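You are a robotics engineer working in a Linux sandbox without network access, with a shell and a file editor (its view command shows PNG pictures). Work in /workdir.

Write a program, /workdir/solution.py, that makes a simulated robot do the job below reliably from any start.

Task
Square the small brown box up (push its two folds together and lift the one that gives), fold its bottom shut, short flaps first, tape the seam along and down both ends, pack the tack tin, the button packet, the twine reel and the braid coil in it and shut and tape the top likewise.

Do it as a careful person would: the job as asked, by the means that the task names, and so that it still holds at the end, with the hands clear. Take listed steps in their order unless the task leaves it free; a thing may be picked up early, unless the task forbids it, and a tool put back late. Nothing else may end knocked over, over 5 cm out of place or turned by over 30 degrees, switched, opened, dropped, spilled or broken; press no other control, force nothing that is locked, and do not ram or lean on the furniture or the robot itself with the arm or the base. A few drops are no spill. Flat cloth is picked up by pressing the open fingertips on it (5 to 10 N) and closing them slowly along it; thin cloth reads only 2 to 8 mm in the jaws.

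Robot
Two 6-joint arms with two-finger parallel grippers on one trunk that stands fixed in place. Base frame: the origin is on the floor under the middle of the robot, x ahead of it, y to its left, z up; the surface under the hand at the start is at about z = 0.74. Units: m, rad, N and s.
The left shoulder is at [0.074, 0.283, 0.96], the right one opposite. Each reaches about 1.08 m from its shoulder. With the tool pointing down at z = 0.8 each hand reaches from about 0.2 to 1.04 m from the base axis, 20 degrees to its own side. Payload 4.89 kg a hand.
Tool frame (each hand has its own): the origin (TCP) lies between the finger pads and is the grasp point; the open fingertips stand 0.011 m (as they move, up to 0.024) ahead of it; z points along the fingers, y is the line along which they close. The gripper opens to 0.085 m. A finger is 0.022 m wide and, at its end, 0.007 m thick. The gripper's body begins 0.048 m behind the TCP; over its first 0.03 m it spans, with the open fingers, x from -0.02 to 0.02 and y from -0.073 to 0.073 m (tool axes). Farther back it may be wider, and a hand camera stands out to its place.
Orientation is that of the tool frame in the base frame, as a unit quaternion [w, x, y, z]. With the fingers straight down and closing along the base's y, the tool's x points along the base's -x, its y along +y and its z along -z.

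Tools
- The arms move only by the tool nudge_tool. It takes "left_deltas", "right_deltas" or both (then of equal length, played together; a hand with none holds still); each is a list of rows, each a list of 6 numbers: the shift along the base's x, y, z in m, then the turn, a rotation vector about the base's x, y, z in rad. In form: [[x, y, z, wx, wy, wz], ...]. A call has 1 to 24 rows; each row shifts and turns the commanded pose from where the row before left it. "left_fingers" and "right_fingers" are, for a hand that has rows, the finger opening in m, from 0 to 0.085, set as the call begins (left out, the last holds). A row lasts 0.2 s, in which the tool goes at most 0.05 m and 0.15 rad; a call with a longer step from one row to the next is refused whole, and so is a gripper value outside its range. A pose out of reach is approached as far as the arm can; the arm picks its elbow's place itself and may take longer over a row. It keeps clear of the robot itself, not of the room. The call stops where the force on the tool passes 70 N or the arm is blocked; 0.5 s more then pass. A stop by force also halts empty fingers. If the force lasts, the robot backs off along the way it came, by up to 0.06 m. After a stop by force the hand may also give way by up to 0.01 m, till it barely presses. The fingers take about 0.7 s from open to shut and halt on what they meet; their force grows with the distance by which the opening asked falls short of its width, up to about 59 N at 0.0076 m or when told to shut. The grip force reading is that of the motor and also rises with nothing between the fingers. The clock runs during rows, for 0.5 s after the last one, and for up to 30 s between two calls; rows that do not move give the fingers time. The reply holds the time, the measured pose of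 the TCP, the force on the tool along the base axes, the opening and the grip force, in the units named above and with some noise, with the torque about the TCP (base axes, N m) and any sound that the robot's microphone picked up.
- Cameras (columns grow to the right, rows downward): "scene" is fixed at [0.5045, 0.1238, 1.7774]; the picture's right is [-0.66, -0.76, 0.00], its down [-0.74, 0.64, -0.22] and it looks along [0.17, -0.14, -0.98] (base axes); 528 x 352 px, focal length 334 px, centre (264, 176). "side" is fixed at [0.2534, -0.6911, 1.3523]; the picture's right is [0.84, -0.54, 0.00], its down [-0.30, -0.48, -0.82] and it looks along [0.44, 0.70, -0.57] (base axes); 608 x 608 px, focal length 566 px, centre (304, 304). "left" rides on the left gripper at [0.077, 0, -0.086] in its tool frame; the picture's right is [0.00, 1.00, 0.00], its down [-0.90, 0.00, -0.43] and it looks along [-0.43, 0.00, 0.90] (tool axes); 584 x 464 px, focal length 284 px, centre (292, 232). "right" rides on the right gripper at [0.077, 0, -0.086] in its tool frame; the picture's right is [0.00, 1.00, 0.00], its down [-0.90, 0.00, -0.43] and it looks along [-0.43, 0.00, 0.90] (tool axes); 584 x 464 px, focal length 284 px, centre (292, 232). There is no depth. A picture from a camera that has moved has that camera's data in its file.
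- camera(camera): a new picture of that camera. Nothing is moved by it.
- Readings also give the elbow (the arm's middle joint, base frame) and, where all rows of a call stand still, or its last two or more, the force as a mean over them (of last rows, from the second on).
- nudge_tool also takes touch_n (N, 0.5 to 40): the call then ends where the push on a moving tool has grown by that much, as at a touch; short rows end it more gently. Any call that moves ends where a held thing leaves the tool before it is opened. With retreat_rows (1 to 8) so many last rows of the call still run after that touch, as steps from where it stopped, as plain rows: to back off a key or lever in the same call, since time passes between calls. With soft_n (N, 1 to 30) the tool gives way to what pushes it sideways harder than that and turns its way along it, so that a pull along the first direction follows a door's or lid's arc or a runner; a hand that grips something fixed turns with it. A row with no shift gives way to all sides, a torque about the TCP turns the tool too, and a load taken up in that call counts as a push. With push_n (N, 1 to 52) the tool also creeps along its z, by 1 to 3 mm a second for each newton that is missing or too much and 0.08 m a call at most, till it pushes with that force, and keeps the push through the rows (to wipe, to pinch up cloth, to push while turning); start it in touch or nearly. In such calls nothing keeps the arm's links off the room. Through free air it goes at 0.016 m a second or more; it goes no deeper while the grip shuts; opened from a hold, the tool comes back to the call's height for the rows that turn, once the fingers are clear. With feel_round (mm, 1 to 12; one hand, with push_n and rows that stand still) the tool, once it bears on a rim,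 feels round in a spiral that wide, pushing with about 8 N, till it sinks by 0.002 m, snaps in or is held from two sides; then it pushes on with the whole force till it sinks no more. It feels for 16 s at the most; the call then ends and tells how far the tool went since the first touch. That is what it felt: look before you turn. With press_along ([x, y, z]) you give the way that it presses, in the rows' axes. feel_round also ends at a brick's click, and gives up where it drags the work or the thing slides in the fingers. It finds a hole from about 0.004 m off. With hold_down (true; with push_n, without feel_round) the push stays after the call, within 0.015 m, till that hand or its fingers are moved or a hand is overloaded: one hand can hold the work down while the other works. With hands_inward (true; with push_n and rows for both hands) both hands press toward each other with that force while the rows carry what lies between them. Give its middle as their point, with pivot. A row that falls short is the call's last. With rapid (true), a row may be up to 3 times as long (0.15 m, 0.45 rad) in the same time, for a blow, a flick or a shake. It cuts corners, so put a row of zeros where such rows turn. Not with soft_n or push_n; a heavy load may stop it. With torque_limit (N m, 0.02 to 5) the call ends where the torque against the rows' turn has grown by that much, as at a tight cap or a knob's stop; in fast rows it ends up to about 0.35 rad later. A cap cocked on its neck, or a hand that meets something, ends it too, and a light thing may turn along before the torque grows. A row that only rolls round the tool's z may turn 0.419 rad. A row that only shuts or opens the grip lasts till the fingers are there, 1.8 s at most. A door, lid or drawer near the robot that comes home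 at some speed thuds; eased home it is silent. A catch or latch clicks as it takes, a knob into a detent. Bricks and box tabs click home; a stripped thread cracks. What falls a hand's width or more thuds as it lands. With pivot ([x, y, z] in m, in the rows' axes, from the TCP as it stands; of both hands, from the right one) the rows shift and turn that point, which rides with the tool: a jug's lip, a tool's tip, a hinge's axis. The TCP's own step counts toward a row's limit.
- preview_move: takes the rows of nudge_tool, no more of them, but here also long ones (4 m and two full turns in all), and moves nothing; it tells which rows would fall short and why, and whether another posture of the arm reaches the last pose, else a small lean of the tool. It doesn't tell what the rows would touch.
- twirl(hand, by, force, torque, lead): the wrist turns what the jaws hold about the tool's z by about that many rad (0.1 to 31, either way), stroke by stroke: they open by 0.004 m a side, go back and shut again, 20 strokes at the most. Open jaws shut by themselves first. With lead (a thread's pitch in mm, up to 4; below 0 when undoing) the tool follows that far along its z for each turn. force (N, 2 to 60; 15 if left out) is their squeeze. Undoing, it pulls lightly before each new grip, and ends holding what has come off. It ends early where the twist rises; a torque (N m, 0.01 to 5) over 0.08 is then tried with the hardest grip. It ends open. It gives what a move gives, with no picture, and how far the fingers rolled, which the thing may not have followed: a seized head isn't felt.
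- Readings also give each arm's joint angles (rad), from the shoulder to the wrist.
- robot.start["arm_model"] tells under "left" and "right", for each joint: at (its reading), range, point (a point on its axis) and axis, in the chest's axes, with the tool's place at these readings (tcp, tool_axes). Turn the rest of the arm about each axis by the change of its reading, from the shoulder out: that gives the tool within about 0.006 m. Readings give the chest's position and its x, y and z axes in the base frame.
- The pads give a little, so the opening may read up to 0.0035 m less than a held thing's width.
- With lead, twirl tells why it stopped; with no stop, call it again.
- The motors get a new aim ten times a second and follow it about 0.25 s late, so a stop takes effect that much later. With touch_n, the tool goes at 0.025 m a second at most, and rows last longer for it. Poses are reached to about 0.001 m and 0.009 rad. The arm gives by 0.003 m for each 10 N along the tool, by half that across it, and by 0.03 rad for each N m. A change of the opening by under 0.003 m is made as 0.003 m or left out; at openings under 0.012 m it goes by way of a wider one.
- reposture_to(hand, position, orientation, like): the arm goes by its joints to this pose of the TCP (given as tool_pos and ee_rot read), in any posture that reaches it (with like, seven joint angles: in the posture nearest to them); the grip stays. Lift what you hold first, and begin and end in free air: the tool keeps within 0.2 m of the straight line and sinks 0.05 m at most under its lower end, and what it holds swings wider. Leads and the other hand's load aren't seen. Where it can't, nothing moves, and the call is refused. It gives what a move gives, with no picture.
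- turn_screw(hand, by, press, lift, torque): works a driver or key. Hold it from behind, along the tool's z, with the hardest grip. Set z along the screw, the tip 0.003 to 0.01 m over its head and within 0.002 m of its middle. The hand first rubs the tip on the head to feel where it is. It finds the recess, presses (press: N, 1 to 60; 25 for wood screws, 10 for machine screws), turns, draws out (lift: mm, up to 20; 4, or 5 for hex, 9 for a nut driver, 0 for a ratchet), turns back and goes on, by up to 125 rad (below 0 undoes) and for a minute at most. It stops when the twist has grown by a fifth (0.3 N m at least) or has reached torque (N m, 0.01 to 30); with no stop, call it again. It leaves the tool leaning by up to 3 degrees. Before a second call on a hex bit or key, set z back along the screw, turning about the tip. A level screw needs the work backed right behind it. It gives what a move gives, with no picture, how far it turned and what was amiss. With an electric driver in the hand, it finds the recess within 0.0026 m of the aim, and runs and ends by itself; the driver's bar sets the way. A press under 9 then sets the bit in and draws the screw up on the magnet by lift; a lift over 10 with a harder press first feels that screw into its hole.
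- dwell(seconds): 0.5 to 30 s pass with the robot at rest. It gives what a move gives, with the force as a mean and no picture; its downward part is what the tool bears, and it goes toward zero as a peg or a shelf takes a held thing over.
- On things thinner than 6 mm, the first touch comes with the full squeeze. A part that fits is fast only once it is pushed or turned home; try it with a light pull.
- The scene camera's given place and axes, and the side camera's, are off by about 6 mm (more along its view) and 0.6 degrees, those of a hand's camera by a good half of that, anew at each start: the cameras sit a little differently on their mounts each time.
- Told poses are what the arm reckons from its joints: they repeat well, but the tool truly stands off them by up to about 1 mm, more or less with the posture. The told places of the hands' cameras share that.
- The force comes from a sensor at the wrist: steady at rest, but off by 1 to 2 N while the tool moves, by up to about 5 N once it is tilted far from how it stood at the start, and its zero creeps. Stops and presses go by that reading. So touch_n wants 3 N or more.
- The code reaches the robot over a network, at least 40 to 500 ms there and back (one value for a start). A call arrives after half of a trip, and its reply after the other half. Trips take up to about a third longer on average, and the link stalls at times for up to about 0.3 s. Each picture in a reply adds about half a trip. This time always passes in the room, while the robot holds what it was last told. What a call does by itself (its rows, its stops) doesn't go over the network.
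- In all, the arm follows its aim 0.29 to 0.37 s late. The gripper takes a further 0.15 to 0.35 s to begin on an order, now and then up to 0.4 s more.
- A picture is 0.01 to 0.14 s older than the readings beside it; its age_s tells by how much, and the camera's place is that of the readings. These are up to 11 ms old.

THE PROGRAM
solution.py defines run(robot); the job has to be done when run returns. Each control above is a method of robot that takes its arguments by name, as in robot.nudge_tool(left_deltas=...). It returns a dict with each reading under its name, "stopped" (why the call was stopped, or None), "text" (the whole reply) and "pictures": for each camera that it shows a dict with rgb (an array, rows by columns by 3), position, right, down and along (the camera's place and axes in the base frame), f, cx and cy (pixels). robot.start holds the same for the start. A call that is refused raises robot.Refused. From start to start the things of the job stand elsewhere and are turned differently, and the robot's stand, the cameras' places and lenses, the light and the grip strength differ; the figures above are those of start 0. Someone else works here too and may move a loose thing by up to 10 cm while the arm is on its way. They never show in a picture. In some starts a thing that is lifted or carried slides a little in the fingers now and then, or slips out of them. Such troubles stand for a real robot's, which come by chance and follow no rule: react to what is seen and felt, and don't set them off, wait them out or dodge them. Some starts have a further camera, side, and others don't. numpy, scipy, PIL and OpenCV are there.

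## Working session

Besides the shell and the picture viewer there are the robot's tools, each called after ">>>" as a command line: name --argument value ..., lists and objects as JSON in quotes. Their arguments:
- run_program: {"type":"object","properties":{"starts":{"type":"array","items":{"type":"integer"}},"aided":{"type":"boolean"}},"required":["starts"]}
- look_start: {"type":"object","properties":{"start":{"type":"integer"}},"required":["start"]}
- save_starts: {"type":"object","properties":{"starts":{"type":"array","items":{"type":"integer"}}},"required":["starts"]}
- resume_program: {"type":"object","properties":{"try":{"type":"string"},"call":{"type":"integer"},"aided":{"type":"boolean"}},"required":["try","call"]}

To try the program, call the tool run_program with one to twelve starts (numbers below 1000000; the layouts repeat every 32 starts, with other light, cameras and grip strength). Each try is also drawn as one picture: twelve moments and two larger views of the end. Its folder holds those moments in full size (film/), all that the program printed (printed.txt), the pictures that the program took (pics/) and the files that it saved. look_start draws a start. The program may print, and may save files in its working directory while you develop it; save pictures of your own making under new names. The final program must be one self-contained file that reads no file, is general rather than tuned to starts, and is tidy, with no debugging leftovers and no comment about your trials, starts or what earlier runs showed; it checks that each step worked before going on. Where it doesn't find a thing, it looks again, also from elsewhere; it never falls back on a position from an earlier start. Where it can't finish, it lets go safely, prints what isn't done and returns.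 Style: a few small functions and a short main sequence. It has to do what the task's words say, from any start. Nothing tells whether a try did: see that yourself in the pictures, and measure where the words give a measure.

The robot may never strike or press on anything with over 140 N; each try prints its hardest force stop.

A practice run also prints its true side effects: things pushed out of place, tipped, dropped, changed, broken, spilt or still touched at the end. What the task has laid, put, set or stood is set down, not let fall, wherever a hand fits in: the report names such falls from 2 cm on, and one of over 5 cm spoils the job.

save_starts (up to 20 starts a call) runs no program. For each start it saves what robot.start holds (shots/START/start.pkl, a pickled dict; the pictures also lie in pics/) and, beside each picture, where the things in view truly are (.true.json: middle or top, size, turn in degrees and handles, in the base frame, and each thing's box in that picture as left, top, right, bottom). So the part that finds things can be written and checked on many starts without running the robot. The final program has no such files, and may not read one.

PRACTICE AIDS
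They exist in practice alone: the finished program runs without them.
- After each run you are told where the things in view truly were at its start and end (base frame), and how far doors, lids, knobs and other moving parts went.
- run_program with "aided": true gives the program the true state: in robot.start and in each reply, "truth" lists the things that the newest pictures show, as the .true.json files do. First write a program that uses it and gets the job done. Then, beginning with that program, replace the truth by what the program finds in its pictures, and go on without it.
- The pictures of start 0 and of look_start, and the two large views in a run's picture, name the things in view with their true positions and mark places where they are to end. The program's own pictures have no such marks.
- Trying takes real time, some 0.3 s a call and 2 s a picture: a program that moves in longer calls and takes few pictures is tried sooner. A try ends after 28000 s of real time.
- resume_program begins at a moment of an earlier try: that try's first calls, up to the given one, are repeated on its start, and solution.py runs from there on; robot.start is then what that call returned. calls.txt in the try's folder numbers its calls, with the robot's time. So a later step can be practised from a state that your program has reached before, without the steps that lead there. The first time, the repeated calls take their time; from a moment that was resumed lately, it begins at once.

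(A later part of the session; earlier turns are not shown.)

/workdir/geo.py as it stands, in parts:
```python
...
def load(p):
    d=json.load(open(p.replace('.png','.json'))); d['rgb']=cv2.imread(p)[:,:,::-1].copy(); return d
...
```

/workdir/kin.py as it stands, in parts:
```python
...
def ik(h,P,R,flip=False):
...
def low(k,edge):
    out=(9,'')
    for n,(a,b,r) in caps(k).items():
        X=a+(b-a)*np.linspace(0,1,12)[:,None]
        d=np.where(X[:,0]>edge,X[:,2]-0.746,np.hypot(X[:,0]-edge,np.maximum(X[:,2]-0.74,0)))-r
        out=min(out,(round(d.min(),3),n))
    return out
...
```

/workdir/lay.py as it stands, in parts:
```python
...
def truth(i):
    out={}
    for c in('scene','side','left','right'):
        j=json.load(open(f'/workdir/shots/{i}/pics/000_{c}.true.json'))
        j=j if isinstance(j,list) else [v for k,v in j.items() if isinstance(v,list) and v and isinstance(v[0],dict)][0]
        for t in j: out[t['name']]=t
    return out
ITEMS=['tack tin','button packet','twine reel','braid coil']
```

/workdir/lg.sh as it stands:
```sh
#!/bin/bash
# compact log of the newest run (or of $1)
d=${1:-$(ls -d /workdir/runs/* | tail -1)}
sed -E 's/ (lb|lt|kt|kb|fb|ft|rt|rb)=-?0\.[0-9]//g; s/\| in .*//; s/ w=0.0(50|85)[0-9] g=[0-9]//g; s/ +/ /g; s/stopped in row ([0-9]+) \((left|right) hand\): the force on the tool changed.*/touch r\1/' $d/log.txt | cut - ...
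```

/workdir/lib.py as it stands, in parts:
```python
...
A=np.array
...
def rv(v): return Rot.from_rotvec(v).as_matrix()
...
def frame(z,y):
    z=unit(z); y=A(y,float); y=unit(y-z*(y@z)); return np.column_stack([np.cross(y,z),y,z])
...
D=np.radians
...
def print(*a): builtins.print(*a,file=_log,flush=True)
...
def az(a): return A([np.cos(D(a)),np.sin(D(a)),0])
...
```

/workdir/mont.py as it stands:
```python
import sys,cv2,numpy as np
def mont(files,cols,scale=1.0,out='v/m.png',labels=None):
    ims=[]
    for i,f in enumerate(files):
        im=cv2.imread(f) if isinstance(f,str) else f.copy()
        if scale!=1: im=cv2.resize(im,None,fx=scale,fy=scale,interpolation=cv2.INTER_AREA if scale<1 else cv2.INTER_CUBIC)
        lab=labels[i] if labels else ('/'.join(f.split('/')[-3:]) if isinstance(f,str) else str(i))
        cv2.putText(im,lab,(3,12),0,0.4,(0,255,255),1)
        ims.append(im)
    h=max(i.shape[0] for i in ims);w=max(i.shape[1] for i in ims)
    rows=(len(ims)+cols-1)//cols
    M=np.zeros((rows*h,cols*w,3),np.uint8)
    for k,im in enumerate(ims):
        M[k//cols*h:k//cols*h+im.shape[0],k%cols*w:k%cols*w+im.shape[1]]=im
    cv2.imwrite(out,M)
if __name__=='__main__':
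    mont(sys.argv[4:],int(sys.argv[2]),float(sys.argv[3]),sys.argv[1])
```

View /workdir/v/a.png

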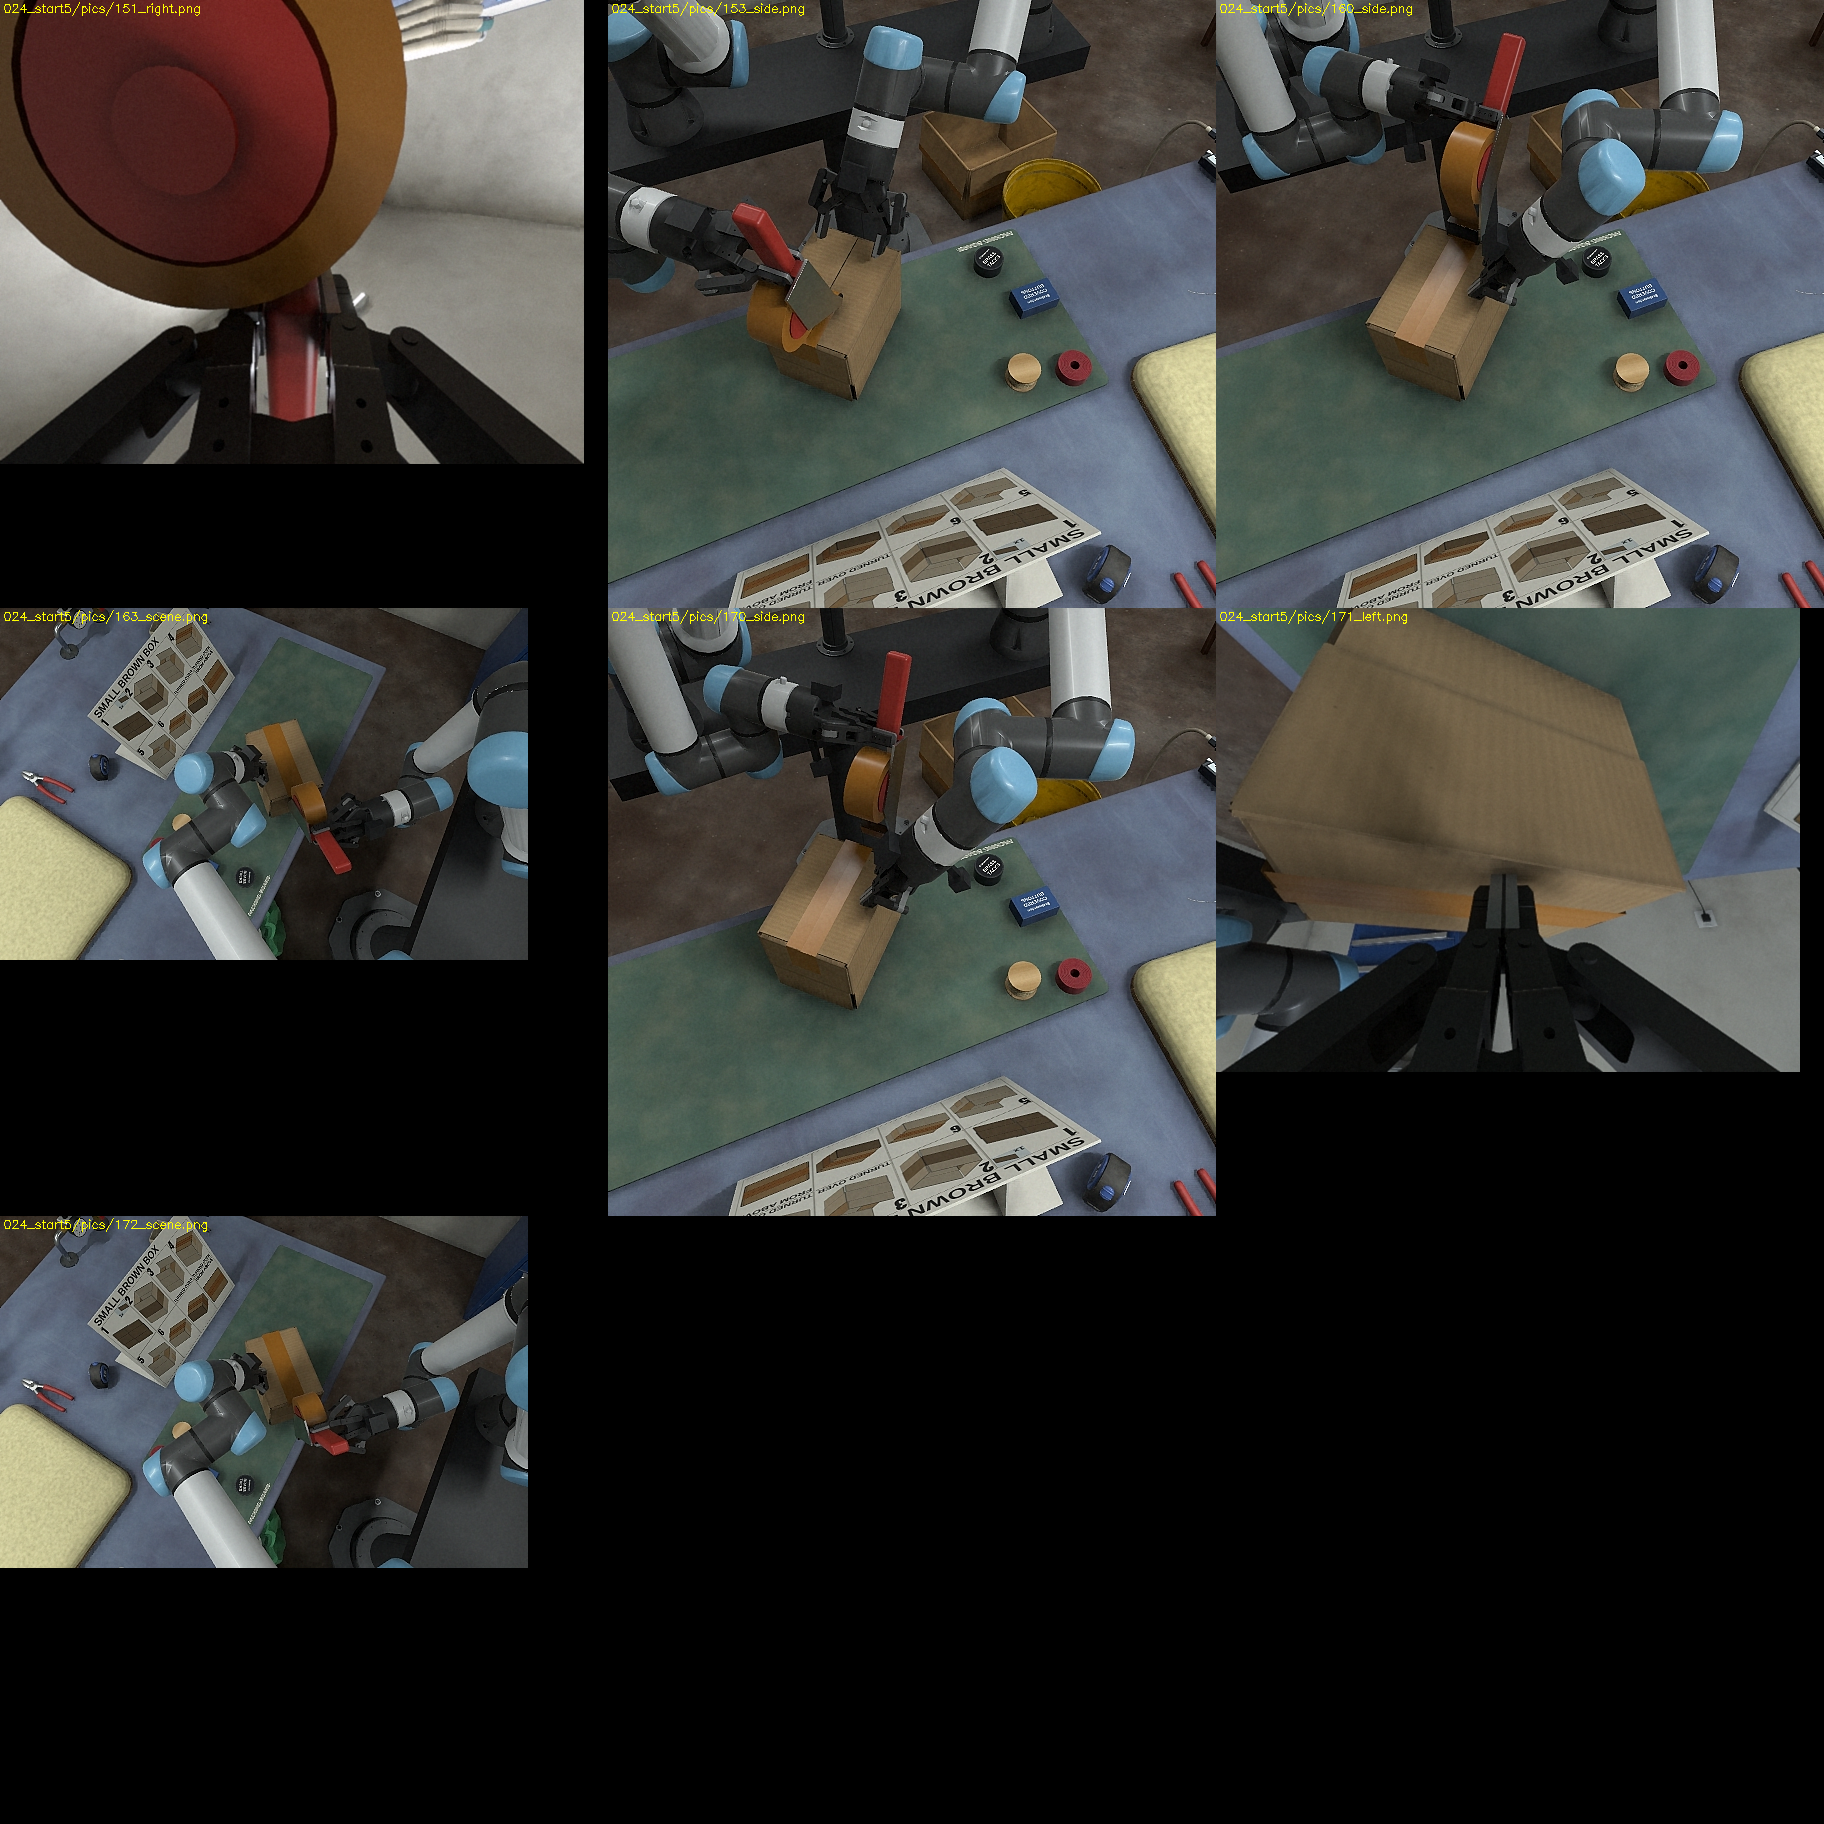

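```bash
cd /workdir
cat kin.py lay.py geo.py; python3 - <<'E'
import sys; sys.path.insert(0,'/workdir')
from lay import *
import numpy as np
for i in range(32):
    t=truth(i); b=t['packing board']['centre']
    s=''
    for n in ITEMS:
        if n not in t: s+=' %s ?'%n[:3]; continue
        c=np.array(t[n]['centre']); s+=' %s(%.2f,%.2f) L%.2f R%.2f'%(n[:3],c[0],c[1],np.hypot(c[0]-.06,c[1]-.42),np.hypot(c[0]-.06,c[1]+.42))
    print(i,b[:2],s)
E
```

```text
"""offline arm model: analytic IK in the start posture family, capsules for clearance"""
import numpy as np
from scipy.spatial.transform import Rotation as Rot
A=np.array; Z=A([0,0,1.])
def wrap(a): return (a+np.pi)%(2*np.pi)-np.pi
def ik(h,P,R,flip=False):
    s=1 if h=='left' else -1
    S=A([0.06,0.42*s,0.96]); z=R[:,2]; W=P-0.242*z; d=W-S
    r=np.hypot(d[0],d[1]); a=np.arctan2(d[1],d[0])+s*np.arcsin(0.134/r)
    f=A([np.cos(a),np.sin(a),0]); n=A([-f[1],f[0],0])
    j6=np.arccos(np.clip(-s*n@z,-1,1))
    u=np.cross(z,n); nu=np.linalg.norm(u); u=u/max(nu,1e-9)
    if flip: u=-u; j6=-j6
    W2=W-0.1*u; W1=W2+s*0.127*n
    x,y=(W2-S)@f,(W2-S)@Z; L=np.hypot(x,y)
    c=(L*L-0.425**2-0.392**2)/(2*0.425*0.392); j4=np.arccos(np.clip(c,-1,1))
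    j2=np.arctan2(x,y)-np.arctan2(0.392*np.sin(j4),0.425+0.392*np.cos(j4))
    j5=j2+j4+np.arctan2(u@Z,u@f)
    j7=np.arctan2(np.cross(u,-R[:,0])@z,u@-R[:,0])*(-s)
    E=S-s*0.007*n+0.425*(f*np.sin(j2)+Z*np.cos(j2))
    return dict(q=A([-s*a,j2,j4,j5,j6,j7]),L=L,S=S,E=E,W1=W1,W2=W2,W=W,n=n*s,u=u,P=P,R=R)
def caps(k):
    n,u,P,R=k['n'],k['u'],k['P'],k['R']; t=lambda *v:P+R@A(v)
    return {'upper':(k['S']-0.131*n,k['E']-0.131*n,0.06),'fore':(k['E'],k['W1'],0.045),'w1':(k['W1']+0.02*n,k['W2'],0.042),
            'w2':(k['W2']-0.03*u,k['W'],0.042),'w3':(k['W']-0.03*R[:,2],t(0,0,-0.115),0.04),
            'cam':(t(0.082,-0.008,-0.08),t(0.082,0.008,-0.08),0.022),'bx':(t(-0.038,-0.015,-0.082),t(-0.038,0.015,-0.082),0.02),
            'kn':(t(0,-0.04,-0.05),t(0,0.04,-0.05),0.022)}
def segd(a,b,c,d):
    s=np.linspace(0,1,12)[:,None]; X=a+(b-a)*s; Y=c+(d-c)*s
    return np.linalg.norm(X[:,None]-Y[None],axis=2).min()
def gap(k1,k2):
    return min((round(segd(a,b,c,d)-r-q,3),n,m) for n,(a,b,r) in caps(k1).items() for m,(c,d,q) in caps(k2).items())
def low(k,edge):
    out=(9,'')
    for n,(a,b,r) in caps(k).items():
        X=a+(b-a)*np.linspace(0,1,12)[:,None]
        d=np.where(X[:,0]>edge,X[:,2]-0.746,np.hypot(X[:,0]-edge,np.maximum(X[:,2]-0.74,0)))-r
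        out=min(out,(round(d.min(),3),n))
    return out
def show(h,P,R,edge=0.53,tag=''):
    k=ik(h,A(P,float),R); print(tag,h,'q',np.round(k['q'],2),'L %.3f'%k['L'],'low',low(k,edge)); return k
import json,numpy as np
def truth(i):
    out={}
    for c in('scene','side','left','right'):
        j=json.load(open(f'/workdir/shots/{i}/pics/000_{c}.true.json'))
        j=j if isinstance(j,list) else [v for k,v in j.items() if isinstance(v,list) and v and isinstance(v[0],dict)][0]
        for t in j: out[t['name']]=t
    return out
ITEMS=['tack tin','button packet','twine reel','braid coil']
import numpy as np, json, cv2
np.set_printoptions(precision=4,suppress=True,linewidth=200)
A=np.array
def load(p):
    d=json.load(open(p.replace('.png','.json'))); d['rgb']=cv2.imread(p)[:,:,::-1].copy(); return d
def proj(c,P):
    Q=A(P,float)-A(c['position']); z=Q@A(c['along'])
    return np.stack([c['cx']+c['f']*(Q@A(c['right']))/z, c['cy']+c['f']*(Q@A(c['down']))/z],-1)
def ray(c,uv):
    uv=A(uv,float); return A(c['along'])+((uv[...,0:1]-c['cx'])*A(c['right'])+(uv[...,1:2]-c['cy'])*A(c['down']))/c['f']
def onz(c,uv,z):
    r=ray(c,uv); o=A(c['position']); return o+r*((z-o[2])/r[...,2:3])
def tri(obs):
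    M=np.zeros((3,3)); v=np.zeros(3)
    for c,uv in obs:
        r=ray(c,uv); r/=np.linalg.norm(r); P=np.eye(3)-np.outer(r,r); M+=P; v+=P@A(c['position'])
    return np.linalg.solve(M,v)
def ortho(c,o,ex,ey,w,h,res,grid=0.01,gamma=0.7):
    u,v=np.meshgrid(np.arange(int(w/res))*res,np.arange(int(h/res))*res)
    P=A(o)+u[...,None]*A(ex)+v[...,None]*A(ey); m=(proj(c,P)-0.5).astype(np.float32)
    im=cv2.remap(c['rgb'][:,:,::-1].copy(),m[...,0],m[...,1],cv2.INTER_CUBIC)
    im=(255*(im/255.)**gamma).astype(np.uint8)
    if grid:
        for i in np.arange(0,w,grid):
            for j in np.arange(0,h,grid):
                big=round(i/grid)%5==0 and round(j/grid)%5==0
                cv2.circle(im,(int(round(i/res)),int(round(j/res))),3 if big else 1,(255,255,0),-1)
    return im
0 [0.73, -0.18]  tac(0.75,0.27) L0.71 R0.98 but(0.63,0.18) L0.61 R0.83 twi(0.87,0.12) L0.86 R0.97 bra(0.79,0.18) L0.77 R0.94
1 [0.78, -0.33]  tac(0.82,-0.01) L0.87 R0.86 but(0.67,0.10) L0.69 R0.80 twi(0.92,-0.05) L0.98 R0.94 bra(0.84,0.12) L0.84 R0.95
2 [0.78, -0.23]  tac(0.79,-0.00) L0.84 R0.84 but(0.74,0.11) L0.75 R0.86 twi(0.91,-0.01) L0.95 R0.94 bra(0.92,0.13) L0.91 R1.02Traceback (most recent call last):
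  File "<stdin>", line 5, in <module>
KeyError: 'packing board'
```

```bash
cd /workdir; python3 - <<'E'
import sys; sys.path.insert(0,'/workdir')
from lay import *
import numpy as np
for i in range(32):
    t=truth(i); b=t.get('packing board',{}).get('centre',[0,0]); f=t['small brown box']; g=t.get('red tape gun',{'centre':[0,0],'yaw':0})
    s=''
    for n in ITEMS:
        if n not in t: s+=' %s ?'%n[:3]; continue
        c=np.array(t[n]['centre']); s+=' %s(%.2f,%.2f)%.2f/%.2f'%(n[:2],c[0],c[1],np.hypot(c[0]-.06,c[1]-.42),np.hypot(c[0]-.06,c[1]+.42))
    print(i,b[:2],'F',f['centre'][:2],int(f['yaw']),'G',g['centre'][:2],int(g['yaw']),s,'pk',int(t['button packet']['yaw']) if 'button packet' in t else '')
E
```

```text
Traceback (most recent call last):
  File "<stdin>", line 5, in <module>
KeyError: 'small brown box'
```

```bash
cd /workdir; python3 - <<'E'
import sys; sys.path.insert(0,'/workdir')
from lay import *
import numpy as np
for i in range(32):
    t=truth(i); N={'centre':[0,0],'yaw':0}; b=t.get('packing board',N)['centre']; f=t.get('small brown box left wall',N); g=t.get('red tape gun',N)
    s=''
    for n in ITEMS:
        if n not in t: s+=' %s ?'%n[:3]; continue
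        c=np.array(t[n]['centre']); s+=' %s(%.2f,%.2f)%.2f/%.2f'%(n[:2],c[0],c[1],np.hypot(c[0]-.06,c[1]-.42),np.hypot(c[0]-.06,c[1]+.42))
    print(i,b[:2],'Lw',f['centre'][:2],'G',g['centre'][:2],int(g['yaw']),s,'pk',int(t['button packet']['yaw']) if 'button packet' in t else '')
E
```

```text
0 [0.73, -0.18] Lw [0.695, -0.136] G [0, 0] 0  ta(0.75,0.27)0.71/0.98 bu(0.63,0.18)0.61/0.83 tw(0.87,0.12)0.86/0.97 br(0.79,0.18)0.77/0.94 pk -21
1 [0.78, -0.33] Lw [0.775, -0.23] G [0, 0] 0  ta(0.82,-0.01)0.87/0.86 bu(0.67,0.10)0.69/0.80 tw(0.92,-0.05)0.98/0.94 br(0.84,0.12)0.84/0.95 pk -112
2 [0.78, -0.23] Lw [0.775, -0.13] G [0, 0] 0  ta(0.79,-0.00)0.84/0.84 bu(0.74,0.11)0.75/0.86 tw(0.91,-0.01)0.95/0.94 br(0.92,0.13)0.91/1.02 pk -95
3 [0, 0] Lw [0, 0] G [0, 0] 0  ta(0.84,0.06)0.86/0.92 bu(0.72,0.06)0.75/0.82 tw(1.02,-0.06)1.08/1.03 br(1.00,0.04)1.01/1.05 pk 167
4 [0.88, -0.28] Lw [0.875, -0.18] G [0.878, -0.605] 0  ta(0.74,-0.05)0.83/0.78 bu(0.82,0.06)0.85/0.90 tw(1.01,-0.03)1.05/1.03 br(1.04,0.09)1.03/1.10 pk 145
5 [0.73, -0.28] Lw [0.725, -0.18] G [0.728, -0.605] 0  ta(0.62,0.07)0.66/0.74 bu(0.72,0.11)0.73/0.85 tw(0.84,0.02)0.88/0.90 br(0.87,0.11)0.87/0.96 pk -90
6 [0.833, -0.282] Lw [0.834, -0.221] G [0, 0] 0  ta(0.80,-0.04)0.87/0.83 bu(0.83,0.07)0.85/0.91 tw(0.96,-0.07)1.02/0.96 br(0.97,0.09)0.96/1.04 pk -111
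7 [0.88, -0.23] Lw [0.875, -0.13] G [0.878, -0.555] 0  ta(0.76,0.01)0.81/0.82 bu(0.77,0.16)0.76/0.92 tw(1.03,0.10)1.02/1.10 br(0.95,0.22)0.92/1.10 pk -127
8 [0.78, -0.28] Lw [0.775, -0.18] G [0, 0] 0  ta(0.61,0.05)0.67/0.73 bu(0.75,0.18)0.73/0.91 tw(0.92,0.02)0.95/0.96 br(0.85,0.10)0.85/0.94 pk -169
9 [0.878, -0.302] Lw [0.871, -0.202] G [0, 0] 0  ta(0.83,-0.04)0.90/0.86 bu(0.74,0.08)0.77/0.85 tw(0.95,-0.02)1.00/0.98 br(0.97,0.12)0.96/1.06 pk -139
10 [0.83, -0.18] Lw [0, 0] G [0.828, -0.505] 0  ta(0.82,0.08)0.83/0.91 bu(0.70,0.04)0.75/0.79 tw(0.97,0.03)0.99/1.02 br(0.89,0.24)0.85/1.06 pk 1
11 [0.78, -0.13] Lw [0.775, -0.03] G [0, 0] 0  ta(0.64,0.10)0.66/0.78 bu(0.68,0.29)0.64/0.94 tw(0.86,0.16)0.84/0.99 br(0.90,0.25)0.86/1.07 pk 115
12 [0, 0] Lw [0.86, -0.25] G [0, 0] 0  ta(0.74,-0.13)0.87/0.74 bu(0.78,0.13)0.78/0.91 tw(0.98,-0.08)1.05/0.98 br(0.96,0.11)0.95/1.04 pk -43
13 [0.73, -0.28] Lw [0.725, -0.18] G [0.728, -0.605] 0  ta(0.75,-0.02)0.82/0.80 bu(0.66,-0.03)0.75/0.71 tw(0.85,-0.04)0.92/0.88 br(0.79,0.12)0.79/0.90 pk -106
14 [0.875, -0.292] Lw [0.872, -0.192] G [0.87, -0.617] -1  ta(0.78,-0.07)0.87/0.80 bu(0.81,0.11)0.81/0.91 tw(1.03,0.00)1.06/1.06 br(0.93,0.12)0.92/1.03 pk -141
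15 [0.876, -0.239] Lw [0.869, -0.139] G [0, 0] 0  ta(0.85,0.20)0.82/1.01 bu(0.80,0.07)0.82/0.89 tw(0.97,-0.01)1.01/0.99 br(0.94,0.15)0.92/1.05 pk -11
16 [0.88, -0.33] Lw [0, 0] G [0, 0] 0  ta(0.81,0.06)0.83/0.89 bu(0.73,-0.02)0.80/0.78 tw(1.02,-0.03)1.06/1.03 br(0.94,0.12)0.93/1.03 pk -176
17 [0.83, -0.18] Lw [0.825, -0.08] G [0.828, -0.505] 0  ta(0.72,0.07)0.75/0.83 bu(0.81,0.10)0.81/0.91 tw(0.94,0.08)0.94/1.01 br(0.89,0.18)0.86/1.02 pk 80
18 [0.778, -0.289] Lw [0.774, -0.188] G [0.772, -0.613] -1  ta(0.67,-0.07)0.78/0.70 bu(0.65,0.08)0.68/0.78 tw(0.88,-0.04)0.94/0.90 br(0.89,0.14)0.87/1.00 pk 69
19 [0.725, -0.185] Lw [0.721, -0.085] G [0, 0] 0  ta(0.59,0.13)0.61/0.76 bu(0.69,0.14)0.69/0.84 tw(0.81,0.04)0.84/0.88 br(0.81,0.18)0.78/0.96 pk -7
20 [0.83, -0.23] Lw [0.817, -0.149] G [0, 0] 0  ta(0.70,0.21)0.67/0.90 bu(0.67,0.04)0.72/0.76 tw(0.95,0.04)0.97/1.00 br(0.94,0.14)0.92/1.04 pk -7
21 [0.724, -0.236] Lw [0.718, -0.136] G [0, 0] 0  ta(0.75,0.22)0.72/0.94 bu(0.62,0.04)0.68/0.73 tw(0.87,0.05)0.89/0.94 br(0.78,0.12)0.78/0.90 pk -65
22 [0.775, -0.236] Lw [0.7, -0.146] G [0.771, -0.561] 0  ta(0.81,0.09)0.82/0.91 bu(0.61,0.05)0.66/0.73 tw(0.91,-0.01)0.95/0.94 br(0.87,0.18)0.85/1.01 pk -78
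23 [0.782, -0.186] Lw [0.776, -0.085] G [0, 0] 0  ta(0.65,0.05)0.70/0.75 bu(0.71,0.22)0.68/0.92 tw(0.86,0.04)0.88/0.92 br(0.84,0.24)0.80/1.03 pk -178
24 [0.83, -0.18] Lw [0.825, -0.08] G [0.828, -0.505] 0  ta(0.66,0.06)0.70/0.77 bu(0.83,0.07)0.85/0.92 tw(0.96,0.06)0.97/1.02 br(0.96,0.18)0.93/1.08 pk 131
25 [0.824, -0.3] Lw [0.82, -0.2] G [0, 0] 0  ta(0.69,-0.02)0.77/0.75 bu(0.84,0.07)0.85/0.92 tw(0.93,-0.05)0.99/0.94 br(0.98,0.08)0.99/1.05 pk -97
26 [0.78, -0.28] Lw [0.775, -0.18] G [0, 0] 0  ta(0.75,0.15)0.74/0.89 bu(0.72,0.04)0.76/0.81 tw(0.85,-0.01)0.90/0.89 br(0.92,0.09)0.92/1.00 pk 167
27 [0.772, -0.3] Lw [0.767, -0.199] G [0, 0] 0  ta(0.76,-0.03)0.83/0.79 bu(0.77,0.12)0.77/0.89 tw(0.88,-0.09)0.97/0.88 br(0.88,0.08)0.89/0.96 pk 74
28 [0.88, -0.28] Lw [0.875, -0.18] G [0, 0] 0  ta(0.74,-0.07)0.84/0.77 bu(0.81,0.14)0.80/0.93 tw(1.03,-0.04)1.08/1.05 br(1.03,0.11)1.02/1.10 pk -59
29 [0.78, -0.23] Lw [0.775, -0.13] G [0, 0] 0  ta(0.68,0.04)0.73/0.77 bu(0.74,0.19)0.71/0.91 tw(0.89,0.03)0.92/0.95 br(0.90,0.13)0.89/1.01 pk 172
30 [0.83, -0.28] Lw [0.825, -0.18] G [0.828, -0.605] 0  ta(0.67,-0.01)0.75/0.73 bu(0.71,0.14)0.71/0.86 tw(0.97,0.01)0.99/1.00 br(0.88,-0.06)0.95/0.90 pk -92
31 [0.833, -0.161] Lw [0.812, -0.126] G [0, 0] 0  ta(0.68,0.19)0.66/0.87 bu(0.80,0.21)0.76/0.97 tw(0.94,0.04)0.96/0.99 br(0.91,0.24)0.87/1.08 pk -123
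```

```bash
cd /workdir; python3 - <<'E'
import pickle,sys,os,builtins
s=pickle.load(open('shots/5/start.pkl','rb'))
for h in('left','right'):
    m=s['arm_model'][h]
    print(h,[ (j['range']) for j in (m['joints'] if 'joints' in m else m)] if not isinstance(m,dict) or 'joints' in m else m)
os.chdir('/tmp'); sys.path.insert(0,'/workdir')
from lib import *
from kin import *
print=builtins.print
for bx,by in((0.73,-0.18),(0.73,-0.28),(0.78,-0.13),(0.88,-0.33),(0.88,-0.23)):
  for psi in(70,90,110):
    C=A([bx-0.075,by+0.03,0.865]); n=az(psi+90 if psi<0 else psi)  # clamp axis, toward the left
    o=''
    for h,sg in(('left',1),('right',-1)):
        for roll in (-90,0,90):
            z=-sg*n; R=frame(z,np.cross(z,Z)); R=rv(n*D(roll))@R   # x up (camera on top) at roll 0
            k=ik(h,C+sg*n*0.085,R)
            if roll==0: o+='\n   %s q=%s L=%.2f low=%s'%(h,np.round(k['q'],2),k['L'],low(k,bx-0.2))
            else: o+=''
    print(bx,by,psi,o)
E
```

```text
left {'at': [0.0672, 0.31905, 0.0, 1.51495, 1.83399, 1.5708, 0.0672], 'range': [[-2.96706, 2.96706], [-1.65806, 1.95477], [0.0, 0.0], [0.03491, 2.86234], [-1.15192, 4.76475], [-2.96706, 2.96706], [-3.05433, 3.05433]], 'point': [[0.06, 0.42, 0.0], [0.0507, 0.2823, 0.0], [0.0507, 0.2823, 0.0], [0.1926, 0.4041, 0.4035], [0.5702, 0.3786, 0.3016], [0.5617, 0.2519, 0.3016], [0.6614, 0.2452, 0.2016]], 'axis': [[0.0, 0.0, -1.0], [0.0671, 0.9977, 0.0], [0.0, 0.0, 0.0], [0.0671, 0.9977, 0.0], [-0.0671, -0.9977, 0.0], [0.9977, -0.0671, 0.0], [0.0, 0.0, 1.0]], 'slides': [False, False, False, False, False, False, False], 'tcp': [0.6614, 0.2452, 0.0595], 'tool_axes': [[-1.0, 0.0, 0.0], [0.0, 1.0, 0.0], [0.0, 0.0, -1.0]]}
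right {'at': [-0.19932, 0.32917, 0.0, 1.51791, 1.84743, 1.57184, -0.19914], 'range': [[-2.96706, 2.96706], [-1.65806, 1.95477], [0.0, 0.0], [0.03491, 2.86234], [-1.15192, 4.76475], [-2.96706, 2.96706], [-3.05433, 3.05433]], 'point': [[0.06, -0.42, 0.0], [0.0873, -0.2847, 0.0], [0.0873, -0.2847, 0.0], [0.196, -0.4403, 0.4022], [0.5657, -0.515, 0.2953], [0.5909, -0.3905, 0.2953], [0.6889, -0.4104, 0.1953]], 'axis': [[0.0, 0.0, 1.0], [0.1979, 0.9802, 0.0], [0.0, 0.0, 0.0], [0.1979, 0.9802, 0.0], [-0.1979, -0.9802, 0.0], [-0.9802, 0.1979, -0.0003], [0.0, -0.0011, -1.0]], 'slides': [False, False, False, False, False, False, False], 'tcp': [0.6889, -0.4106, 0.0532], 'tool_axes': [[-1.0, 0.0, 0.0], [0.0, 1.0, -0.0011], [0.0, -0.0011, -1.0]]}
0.73 -0.18 70 
   left q=[ 0.18  1.15  0.86  0.44  0.17 -0.  ] L=0.74 low=(np.float64(0.061), 'bx')
   right q=[-0.36  0.65  1.93  1.01  0.01  0.  ] L=0.47 low=(np.float64(0.061), 'bx')
0.73 -0.18 90 
   left q=[ 0.18  1.27  1.27  4.11  0.18 -3.14] L=0.66 low=(np.float64(-0.053), 'w2')
   right q=[-0.32  0.82  1.56  0.81  0.32  0.  ] L=0.58 low=(np.float64(0.061), 'bx')
0.73 -0.18 110 
   left q=[ 0.25  1.16  1.61  4.34  0.6  -3.14] L=0.57 low=(np.float64(-0.053), 'w2')
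   right q=[-0.24  1.03  1.11  0.57  0.59  0.  ] L=0.70 low=(np.float64(0.061), 'bx')
0.73 -0.28 70 
   left q=[ 0.3   1.29  0.58  0.29  0.04 -0.  ] L=0.78 low=(np.float64(0.061), 'bx')
   right q=[-0.55  0.68  1.88  0.98  0.2   0.  ] L=0.48 low=(np.float64(0.061), 'bx')
0.73 -0.28 90 
   left q=[ 0.33  1.34  1.08  3.99  0.33 -3.14] L=0.70 low=(np.float64(-0.053), 'w2')
   right q=[-0.48  0.85  1.49  0.77  0.48  0.  ] L=0.60 low=(np.float64(0.061), 'bx')
0.73 -0.28 110 
   left q=[ 0.42  1.22  1.42  4.2   0.77 -3.14] L=0.62 low=(np.float64(-0.053), 'w2')
   right q=[-0.38  1.06  1.05  0.54  0.73  0.  ] L=0.71 low=(np.float64(0.061), 'bx')
0.78 -0.13 70 
   left q=[ 0.1   1.25  0.65  0.33  0.25 -0.  ] L=0.77 low=(np.float64(0.061), 'bx')
   right q=[-0.23  1.15  1.66  4.38  0.12  3.14] L=0.55 low=(np.float64(-0.053), 'w2')
0.78 -0.13 90 
   left q=[ 0.09  1.31  1.14  4.03  0.09 -3.14] L=0.69 low=(np.float64(-0.053), 'w2')
   right q=[-0.22  0.91  1.38  0.71  0.22  0.  ] L=0.63 low=(np.float64(0.061), 'bx')
0.78 -0.13 110 
   left q=[ 0.14  1.18  1.52  4.28  0.49 -3.14] L=0.59 low=(np.float64(-0.053), 'w2')
   right q=[-0.16  1.16  0.85  0.43  0.51  0.  ] L=0.75 low=(np.float64(0.061), 'bx')
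0.88 -0.33 70 
   left q=[ 0.31  1.57  0.   -0.01  0.04 -0.  ] L=0.94 low=(np.float64(0.061), 'bx')
   right q=[-0.49  0.94  1.32  0.68  0.14  0.  ] L=0.65 low=(np.float64(0.061), 'bx')
0.88 -0.33 90 
   left q=[ 0.33  1.8   0.    3.37  0.33 -3.14] L=0.85 low=(np.float64(-0.053), 'w2')
   right q=[-0.45  1.21  0.74  0.38  0.45  0.  ] L=0.76 low=(np.float64(0.061), 'bx')
0.88 -0.33 110 
   left q=[ 0.4   1.5   0.69  3.76  0.75 -3.14] L=0.77 low=(np.float64(-0.053), 'w2')
   right q=[-0.37  1.57  0.   -0.01  0.72  0.  ] L=0.87 low=(np.float64(0.061), 'bx')
0.88 -0.23 70 
   left q=[ 0.2   1.57  0.   -0.01  0.15 -0.  ] L=0.90 low=(np.float64(0.061), 'bx')
   right q=[-0.35  1.26  1.28  4.12  0.    3.14] L=0.65 low=(np.float64(-0.053), 'w2')
0.88 -0.23 90 
   left q=[ 0.21  1.72  0.2   3.49  0.21 -3.14] L=0.81 low=(np.float64(-0.053), 'w2')
   right q=[-0.32  1.15  0.87  0.45  0.32  0.  ] L=0.74 low=(np.float64(0.061), 'bx')
0.88 -0.23 110 
   left q=[ 0.27  1.37  0.98  3.93  0.62 -3.14] L=0.72 low=(np.float64(-0.053), 'w2')
   right q=[-0.26  1.56  0.   -0.01  0.61  0.  ] L=0.85 low=(np.float64(0.061), 'bx')
```

```bash
cd /workdir; for r in 015 016 017 020; do echo "== $r"; tail -n +4 runs/${r}_start5/solution.py; done; W=170 ./lg.sh runs/015_start5 | head -40
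```

```text
== 015
def run(robot):
    b=Bot(robot)
    z0=0.746; x=0.725; yl=-0.11; hy=-0.31
    def paddle(s,y,z,l):
        R=frame([0,-s*np.sin(D(l)),-np.cos(D(l))],[s,0,0]); return (A([x,y,z+max(0,0.022*np.sin(D(l)))])-R@[-0.011,0,0.021],R)
    def fold(a): a=D(a); return hy-0.14*np.cos(a)-0.004*np.sin(a),z0+0.0015+0.14*np.sin(a)-0.002*(1-np.cos(a))
    def hook(a,dy=0,dz=0):
        R=rv([D(15),0,0])@DOWN; y,z=fold(a)
        return (A([x,y+dy,z+dz])-R@[0,-0.0425,0.011],R)
    def rp(a,pre):
        y,z=fold(a); return paddle(-1,y+pre,z,np.interp(a,[0,20,50],[-10,-10,0]))
    b.go(left=[paddle(1,yl+0.008,z0+0.1,-2),paddle(1,yl+0.008,z0+0.0015,-2)],right=[paddle(-1,-0.46,z0+0.1,-10),rp(0,-0.01)],lf=0.05,rf=0.05,hold=1)
    pre=0.016
    b.go(left=paddle(1,yl-pre,z0+0.0015,-2),right=rp(0,pre),step=0.005,hold=1); summ(b)
    a0=0
    for a1,k in ((8,1),(20,0.7),(35,0.3),(50,0.1)):
        b.go(left=paddle(1,yl-pre*k+0.004*np.sin(D(a1)),z0+0.0015,-2),right=[rp(a,pre*k) for a in np.linspace(a0,a1,5)[1:]],tag=str(a1)); a0=a1; summ(b)
    b.go(left=[paddle(1,yl+0.003,z0+0.0015,l) for l in (10,20,30,35)]); summ(b)
    b.go(right=[rp(a,0.002) for a in np.linspace(50,92,8)[1:]],hold=1); summ(b)
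    b.go(right=[rp(a,0) for a in np.linspace(92,36,8)[1:]]+[rp(36,-0.02)],hold=1); summ(b)
    b.go(right=[hook(38,-0.02,0.06),hook(38,-0.015,-0.002)],rf=0.085,hold=1); summ(b)
    b.go(right=[hook(a) for a in np.linspace(38,90,9)],hold=1); summ(b)
    b.go(right=hook(90,-0.003,-0.012),push_n=9,press_along=[0,0,-1],hold_down=True,hold=8); summ(b); print(b.last['text'][-300:])
    b.go(left=[paddle(1,yl+0.03,z0+0.0015,35)],step=0.005,hold=5); summ(b); b.log('')
    b.go(left=[paddle(1,yl+0.04,z0+0.05,35),paddle(1,yl+0.2,z0+0.22,0)]); summ(b); b.log('')
    b.sync(); p,R=b.pose('right'); p=p-[0,0,0.002]
    arc=lambda a:(p+[0,-0.14*np.cos(D(a)),0.14*(np.sin(D(a))-1)],R)
    a0=90
    for a1 in (100,115,130,145):
        b.go(right=[arc(a) for a in np.linspace(a0,a1,5)[1:]],hold=2,tag=str(a1)); a0=a1; summ(b)
    b.cam('side')
    for a1 in (130,115,100):
        b.go(right=[(arc(a)[0]+[0,0,0.004],R) for a in np.linspace(a0,a1,5)[1:]],hold=2,tag=str(a1)); a0=a1; summ(b)
    b.go(right=(arc(100)[0]+[0,-0.03,0.03],R),hold=2); summ(b)
    b.go(right=(arc(100)[0]+[0,-0.08,0.12],R),hold=12); summ(b)
    b.cam('side')
== 016
def run(robot):
    b=Bot(robot)
    z0=0.746; x=0.725; yl=-0.11; hy=-0.31
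    def paddle(s,y,z,l):
        R=frame([0,-s*np.sin(D(l)),-np.cos(D(l))],[s,0,0]); return (A([x,y,z+max(0,0.022*np.sin(D(l)))])-R@[-0.011,0,0.021],R)
    def fold(a): a=D(a); return hy-0.14*np.cos(a)-0.004*np.sin(a),z0+0.0015+0.14*np.sin(a)-0.002*(1-np.cos(a))
    def hook(a,dy=0,dz=0):
        R=rv([D(25),0,0])@DOWN; y,z=fold(a)
        return (A([x,y+dy+0.005,z+dz-0.013])-R@[0,-0.0425,0.011],R)
    def rp(a,pre):
        y,z=fold(a); return paddle(-1,y+pre,z,np.interp(a,[0,20,50],[-10,-10,0]))
    b.go(right=[hook(38,-0.02,0.06),hook(38,-0.015,-0.002)],rf=0.085,hold=1); summ(b)
    b.go(right=[hook(a) for a in np.linspace(38,90,9)],hold=1); summ(b)
    b.go(right=hook(90,-0.006,-0.014),step=0.005,hold=1);b.go(right=(None,None),push_n=9,press_along=[0,0,-1],hold_down=True,hold=8); summ(b)
    b.go(left=[paddle(1,yl+0.03,z0+0.0015,35)],step=0.005,hold=5); summ(b); b.log('')
    b.go(left=[paddle(1,yl+0.04,z0+0.05,35),paddle(1,yl+0.2,z0+0.22,0)]); summ(b); b.log('')
    b.sync(); p,R=b.pose('right'); p=p-[0,0,0.002]
    arc=lambda a:(p+[0,-0.14*np.cos(D(a)),0.14*(np.sin(D(a))-1)],R)
    a0=90
    for a1 in (100,115,130,145):
        b.go(right=[arc(a) for a in np.linspace(a0,a1,5)[1:]],hold=2,tag=str(a1)); a0=a1; summ(b)
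    b.cam('side')
    for a1 in (130,115,100):
        b.go(right=[(arc(a)[0]+[0,0,0.004],R) for a in np.linspace(a0,a1,5)[1:]],hold=2,tag=str(a1)); a0=a1; summ(b)
    b.go(right=(arc(100)[0]+[0,-0.03,0.03],R),hold=2); summ(b)
    b.go(right=(arc(100)[0]+[0,-0.08,0.12],R),hold=12); summ(b)
    b.cam('side')
== 017
def run(robot):
    b=Bot(robot); summ(b)
    z0=0.746
    g=A([0.726-0.118+0.03,-0.187,0.891])
    R0=frame([1,0,0],[0,0,1]); assert R0[1,0]>0
    b.go(right=[(g+[-0.12,-0.05,0.1],rv([0,0.6,0])@R0),(g+[-0.08,0,0],R0)],rf=0.04,hold=1)
    b.go(right=(g,R0),step=0.02,hold=1); summ(b)
    b.go(rf=0.0,hold=2); summ(b)
    # pivot: far lower edge of the tube
    piv=A([0.726+0.118,-0.187,z0]); arm=g-piv
    def pose(a,up):
        Q=rv([0,D(a),0]); return (piv+[-0.19*a/90,0,up]+Q@arm,Q@R0)
    for a0,a1 in((0,30),(30,60),(60,90)):
        b.go(right=[pose(a,0.004) for a in np.linspace(a0,a1,7)[1:]],hold=1,step=0.02); summ(b)
    b.cam('side')
    p,R=b.cmd['right']; b.go(right=(p+[0,0,0.03],R),hold=3); summ(b); b.cam('side')
    C=A([0.68,-0.25,0]); n=az(45)
    q=C+0.072*n+[0,0,p[2]]
    b.go(right=(q+[0,0,0.03],rz(D(45))@R),hold=1,step=0.02); summ(b)
    b.go(right=(q+[0,0,-0.004],None),hold=1,step=0.01); summ(b)
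    b.go(rf=0.04,hold=2); summ(b)
    b.go(right=(q+[0,0,0.12],None)); summ(b); b.cam('side'); b.cam('right')
    for k,v in T(b).items(): print(k,v['centre'],v['yaw'],v['tilt'],v.get('now'))
== 020
def run(robot):
    b=Bot(robot); summ(b)
    C=A([0.6725,-0.246,0]); n=az(45); t=az(135)
    def flap(out,d,zh,a,l,r=0.055):
        a=D(a); N=np.cos(a)*out+np.sin(a)*Z
        p=C+out*d+Z*zh+r*(np.cos(a)*Z-np.sin(a)*out)+0.004*N
        return tipto(p,N,lean(out,l))
    up=lambda q,h,o=0:(q[0]+Z*h+o,q[1])
    def both(o,d,zh,angs,l,**k):
        b.go(left=[flap(o,d,zh,a,l) for a in angs],right=[flap(-o,d,zh,a,l) for a in angs],hold=1,tag=str(angs[-1]),**k); summ(b)
    L,R=flap(t,0.1,0.909,-12,15),flap(-t,0.1,0.909,-12,15)
    b.go(left=up(L,0.1),right=up(R,0.1),lf=0.024,rf=0.024)
    b.go(left=L,right=R,hold=1); summ(b)
    for a0,a1 in((0,30),(30,60),(60,90),(90,110),(110,125),(125,135)):
        both(t,0.1,0.909,np.linspace(a0,a1,5)[1:],15)
    b.cam('side')
    both(t,0.1,0.909,np.linspace(135,70,7)[1:],15)
    b.go(left=up(b.cmd['left'],0.12),right=up(b.cmd['right'],0.12)); summ(b)
    RL=aim(-45,50,180); RR=lean(-n,35)
    def lg(out,a,R,r=0.04):
        a=D(a); N=np.cos(a)*out+np.sin(a)*Z
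        return tipto(C+0.05*t+out*0.07+Z*0.913+r*(np.cos(a)*Z-np.sin(a)*out)+0.004*N,N,R,hy=0.007+(0.012 if R is RR else 0))
    L,R=lg(n,-15,RL,0.055),lg(-n,-15,RR,0.055)
    b.go(left=[up(L,0.1,t*0.05),up(L,0.1)],right=[up(R,0.1,-t*0.12),up(R,0.1)],lf=0.0)
    b.go(left=L,right=R,hold=1); summ(b); b.cam('side')
    def both(angs):
        r=lambda a:np.interp(a,[0,60],[0.055,0.04])
        b.go(left=[lg(n,a,RL,r(a)) for a in angs],right=[lg(-n,a,RR,r(a)) for a in angs],hold=1,tag=str(angs[-1])); summ(b)
    for a0,a1 in((0,30),(30,60),(60,90),(90,97)): both(np.linspace(a0,a1,5)[1:])
    b.cam('side')
    both(np.linspace(97,20,7)[1:])
    b.go(left=up(b.cmd['left'],0.12),right=up(b.cmd['right'],0.12)); summ(b)
    b.cam('side')
    for k,v in T(b).items(): print(k,v.get('centre'),v.get('yaw'),v.get('tilt'),v.get('now'))
t=4.2 | l p=[ 0.725 -0.0916 0.7692] err=[0. 0.1 0.3]/0.003 F=[0.1 0.1 0.3] | r p=[ 0.7252 -0.4664 0.7705] err=[0.2 0.8 0.4]/0.004 F=[-0.4 -0.8 0.7]
t=6.3 | l p=[ 0.7282 -0.0993 0.7697] err=[ 3.2 16.4 0.8]/0.042 F=[-4.7 45.4 7.7] | r p=[ 0.7257 -0.4567 0.7721] err=[ 0.7 -15.5 2. ]/0.034 F=[ 1.4 -46.5 1.1]
 TR lw=2.7 kw=177.3 | B [0.727, -0.209, 0.748] yaw -90.0 tilt 0 
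t=7.9 8 | l p=[ 0.7283 -0.0988 0.7696] err=[ 3.3 16.4 0.7]/0.039 F=[-3.1 45.2 7. ] | r p=[ 0.7256 -0.4542 0.7931] err=[ 0.6 -13.8 3.5]/0.032 F=[ -0.3 -41.3 5.8]
 TR lw=11.3 kw=168.7 | B [0.727, -0.209, 0.748] yaw -90.0 tilt 0 
t=9.4 20 | l p=[ 0.7277 -0.0991 0.7693] err=[ 2.7 10.5 0.4]/0.023 F=[ 1. 28. 4.3] | r p=[ 0.726 -0.4465 0.8216] err=[ 1. -7.6 3.7]/0.024 F=[ -0.4 -22.8 7.1]
 TR lw=23.6 kw=156.4 | B [0.727, -0.21, 0.748] yaw -90.0 tilt 0 
t=11.0 35 | l p=[ 0.7257 -0.0993 0.7694] err=[0.7 2.9 0.5]/0.007 F=[0.4 7.7 0.1] | r p=[ 0.7257 -0.433 0.8514] err=[ 0.7 -1.7 2.1]/0.006 F=[ 0.6 -8.7 2.7]
 TR lw=38.0 kw=142.0 | B [0.726, -0.211, 0.748] yaw -90.0 tilt 0 
t=12.6 50 | l p=[ 0.7251 -0.0971 0.7687] err=[ 0.1 1.2 -0.2]/0.005 F=[-0.5 3.8 -0.5] | r p=[ 0.7255 -0.4125 0.8756] err=[ 0.5 -0. 0.6]/0.007 F=[ 0.5 -4.4 0.8]
 TR lw=49.9 kw=130.1 | B [0.725, -0.21, 0.749] yaw -90.0 tilt 1 
t=14.7 | l p=[ 0.7248 -0.0854 0.7712] err=[-0.2 0.5 0.2]/0.002 F=[ 1.2 1. -2.3]
 TR lw=50.8 kw=129.2 | B [0.725, -0.206, 0.756] yaw -90.0 tilt 2 
t=17.1 | r p=[ 0.7249 -0.3178 0.9072] err=[-0.1 0.3 0.9]/0.006 F=[ 0.6 -2.4 0.2]
 TR lw=95.4 kw=84.6 | B [0.725, -0.207, 0.755] yaw -90.0 tilt 4 
t=19.6 | r p=[ 0.7251 -0.4548 0.8511] err=[ 0.1 0.1 -0.1]/0.003 F=[-0.2 0.1 0.1]
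 TR lw=38.0 kw=142.0 | B [0.725, -0.207, 0.753] yaw -90.0 tilt 3 
t=23.6 | r p=[ 0.7257 -0.3985 0.8535] err=[0.7 1.1 0.6]/0.006 F=[-0.3 0.1 -0.6]
 TR kw=142.2 lw=37.8 | B [0.725, -0.208, 0.752] yaw -90.0 tilt 2 
t=26.4 | r p=[ 0.725 -0.2752 0.9074] err=[0. 0.6 0.3]/0.006 F=[-0.4 -0.2 0. ]
 TR lw=37.5 kw=142.5 | B [0.725, -0.208, 0.748] yaw -90.0 tilt 0 
t=28.9 | r p=[ 0.7254 -0.2778 0.8631] err=[ 0.4 1. -32. ]/0.006 F=[-0.3 0.3 0.2]
 TR kw=142.5 lw=37.5 | B [0.725, -0.208, 0.748] yaw -90.0 tilt 0 
ght_grip_force: 0.1
right_joint angles: [-0.082, 0.576, 0.0, 1.581, 2.129, 1.309, -0.086]
right_elbow: [0.2911, -0.4319, 1.3171]
right joints allow a turn about the tool's z of: [3.142, -2.967]
chest position: [-0.0001, -0.0001, 0.9599]
chest axes: [[1.0, 0.0, 0.0], [0.0, 1.0, 0.0], [0.0, 0.0, 1.0]]
t=31.9 | l p=[ 0.7248 -0.0586 0.7708] err=[-0.2 0.3 -0.2]/0.002 F=[ 0.8 -1.2 -1.2]
 TR kw=149.4 lw=30.6 | B [0.725, -0.208, 0.748] yaw -90.0 tilt 0 
t=31.9 | l p=[ 0.7248 -0.0586 0.7708] err=[-0.2 0.3 -0.2]/0.002 F=[ 0.8 -1.2 -1.2] | r p=[ 0.7253 -0.2781 0.8475] err=[ 0.3 0.7 -47.6]/0.006 F=[0.1 0. 0.1]
t=34.2 | l p=[0.7244 0.1016 0.9878] err=[-0.6 0.6 0.8]/0.006 F=[ 0. -0.2 -0.2]
 TR kw=149.4 lw=30.6 | B [0.725, -0.208, 0.748] yaw -90.0 tilt 0 
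t=34.2 | l p=[0.7244 0.1016 0.9878] err=[-0.6 0.6 0.8]/0.006 F=[ 0. -0.2 -0.2] | r p=[ 0.7253 -0.2781 0.8476] err=[ 0.3 0.7 -47.5]/0.006 F=[ 0.2 0.6 -0.1]
t=36.2 100 | r p=[ 0.7255 -0.2536 0.8441] err=[0.2 0.2 0.6]/0.000 F=[-0.3 -0.2 -0.3]
 TR kw=151.0 lw=29.0 | B [0.725, -0.207, 0.748] yaw -90.0 tilt 0 
t=38.1 115 | r p=[ 0.7248 -0.2186 0.8328] err=[-0.5 0.3 0.3]/0.000 F=[-0.1 -0.1 0.2]
 TR lw=23.9 kw=156.1 | B [0.725, -0.205, 0.748] yaw -90.0 tilt 0 
t=40.1 130 | r p=[ 0.7251 -0.1885 0.8134] err=[-0.2 -0.4 0.6]/0.000 F=[ 0.3 -0.4 0.5]
```

```bash
cd /workdir; python3 mont.py v/a.png 8 0.4 $(for i in $(seq 0 31); do echo shots/$i/pics/000_right.png; done)
```

```text
(no output)
```

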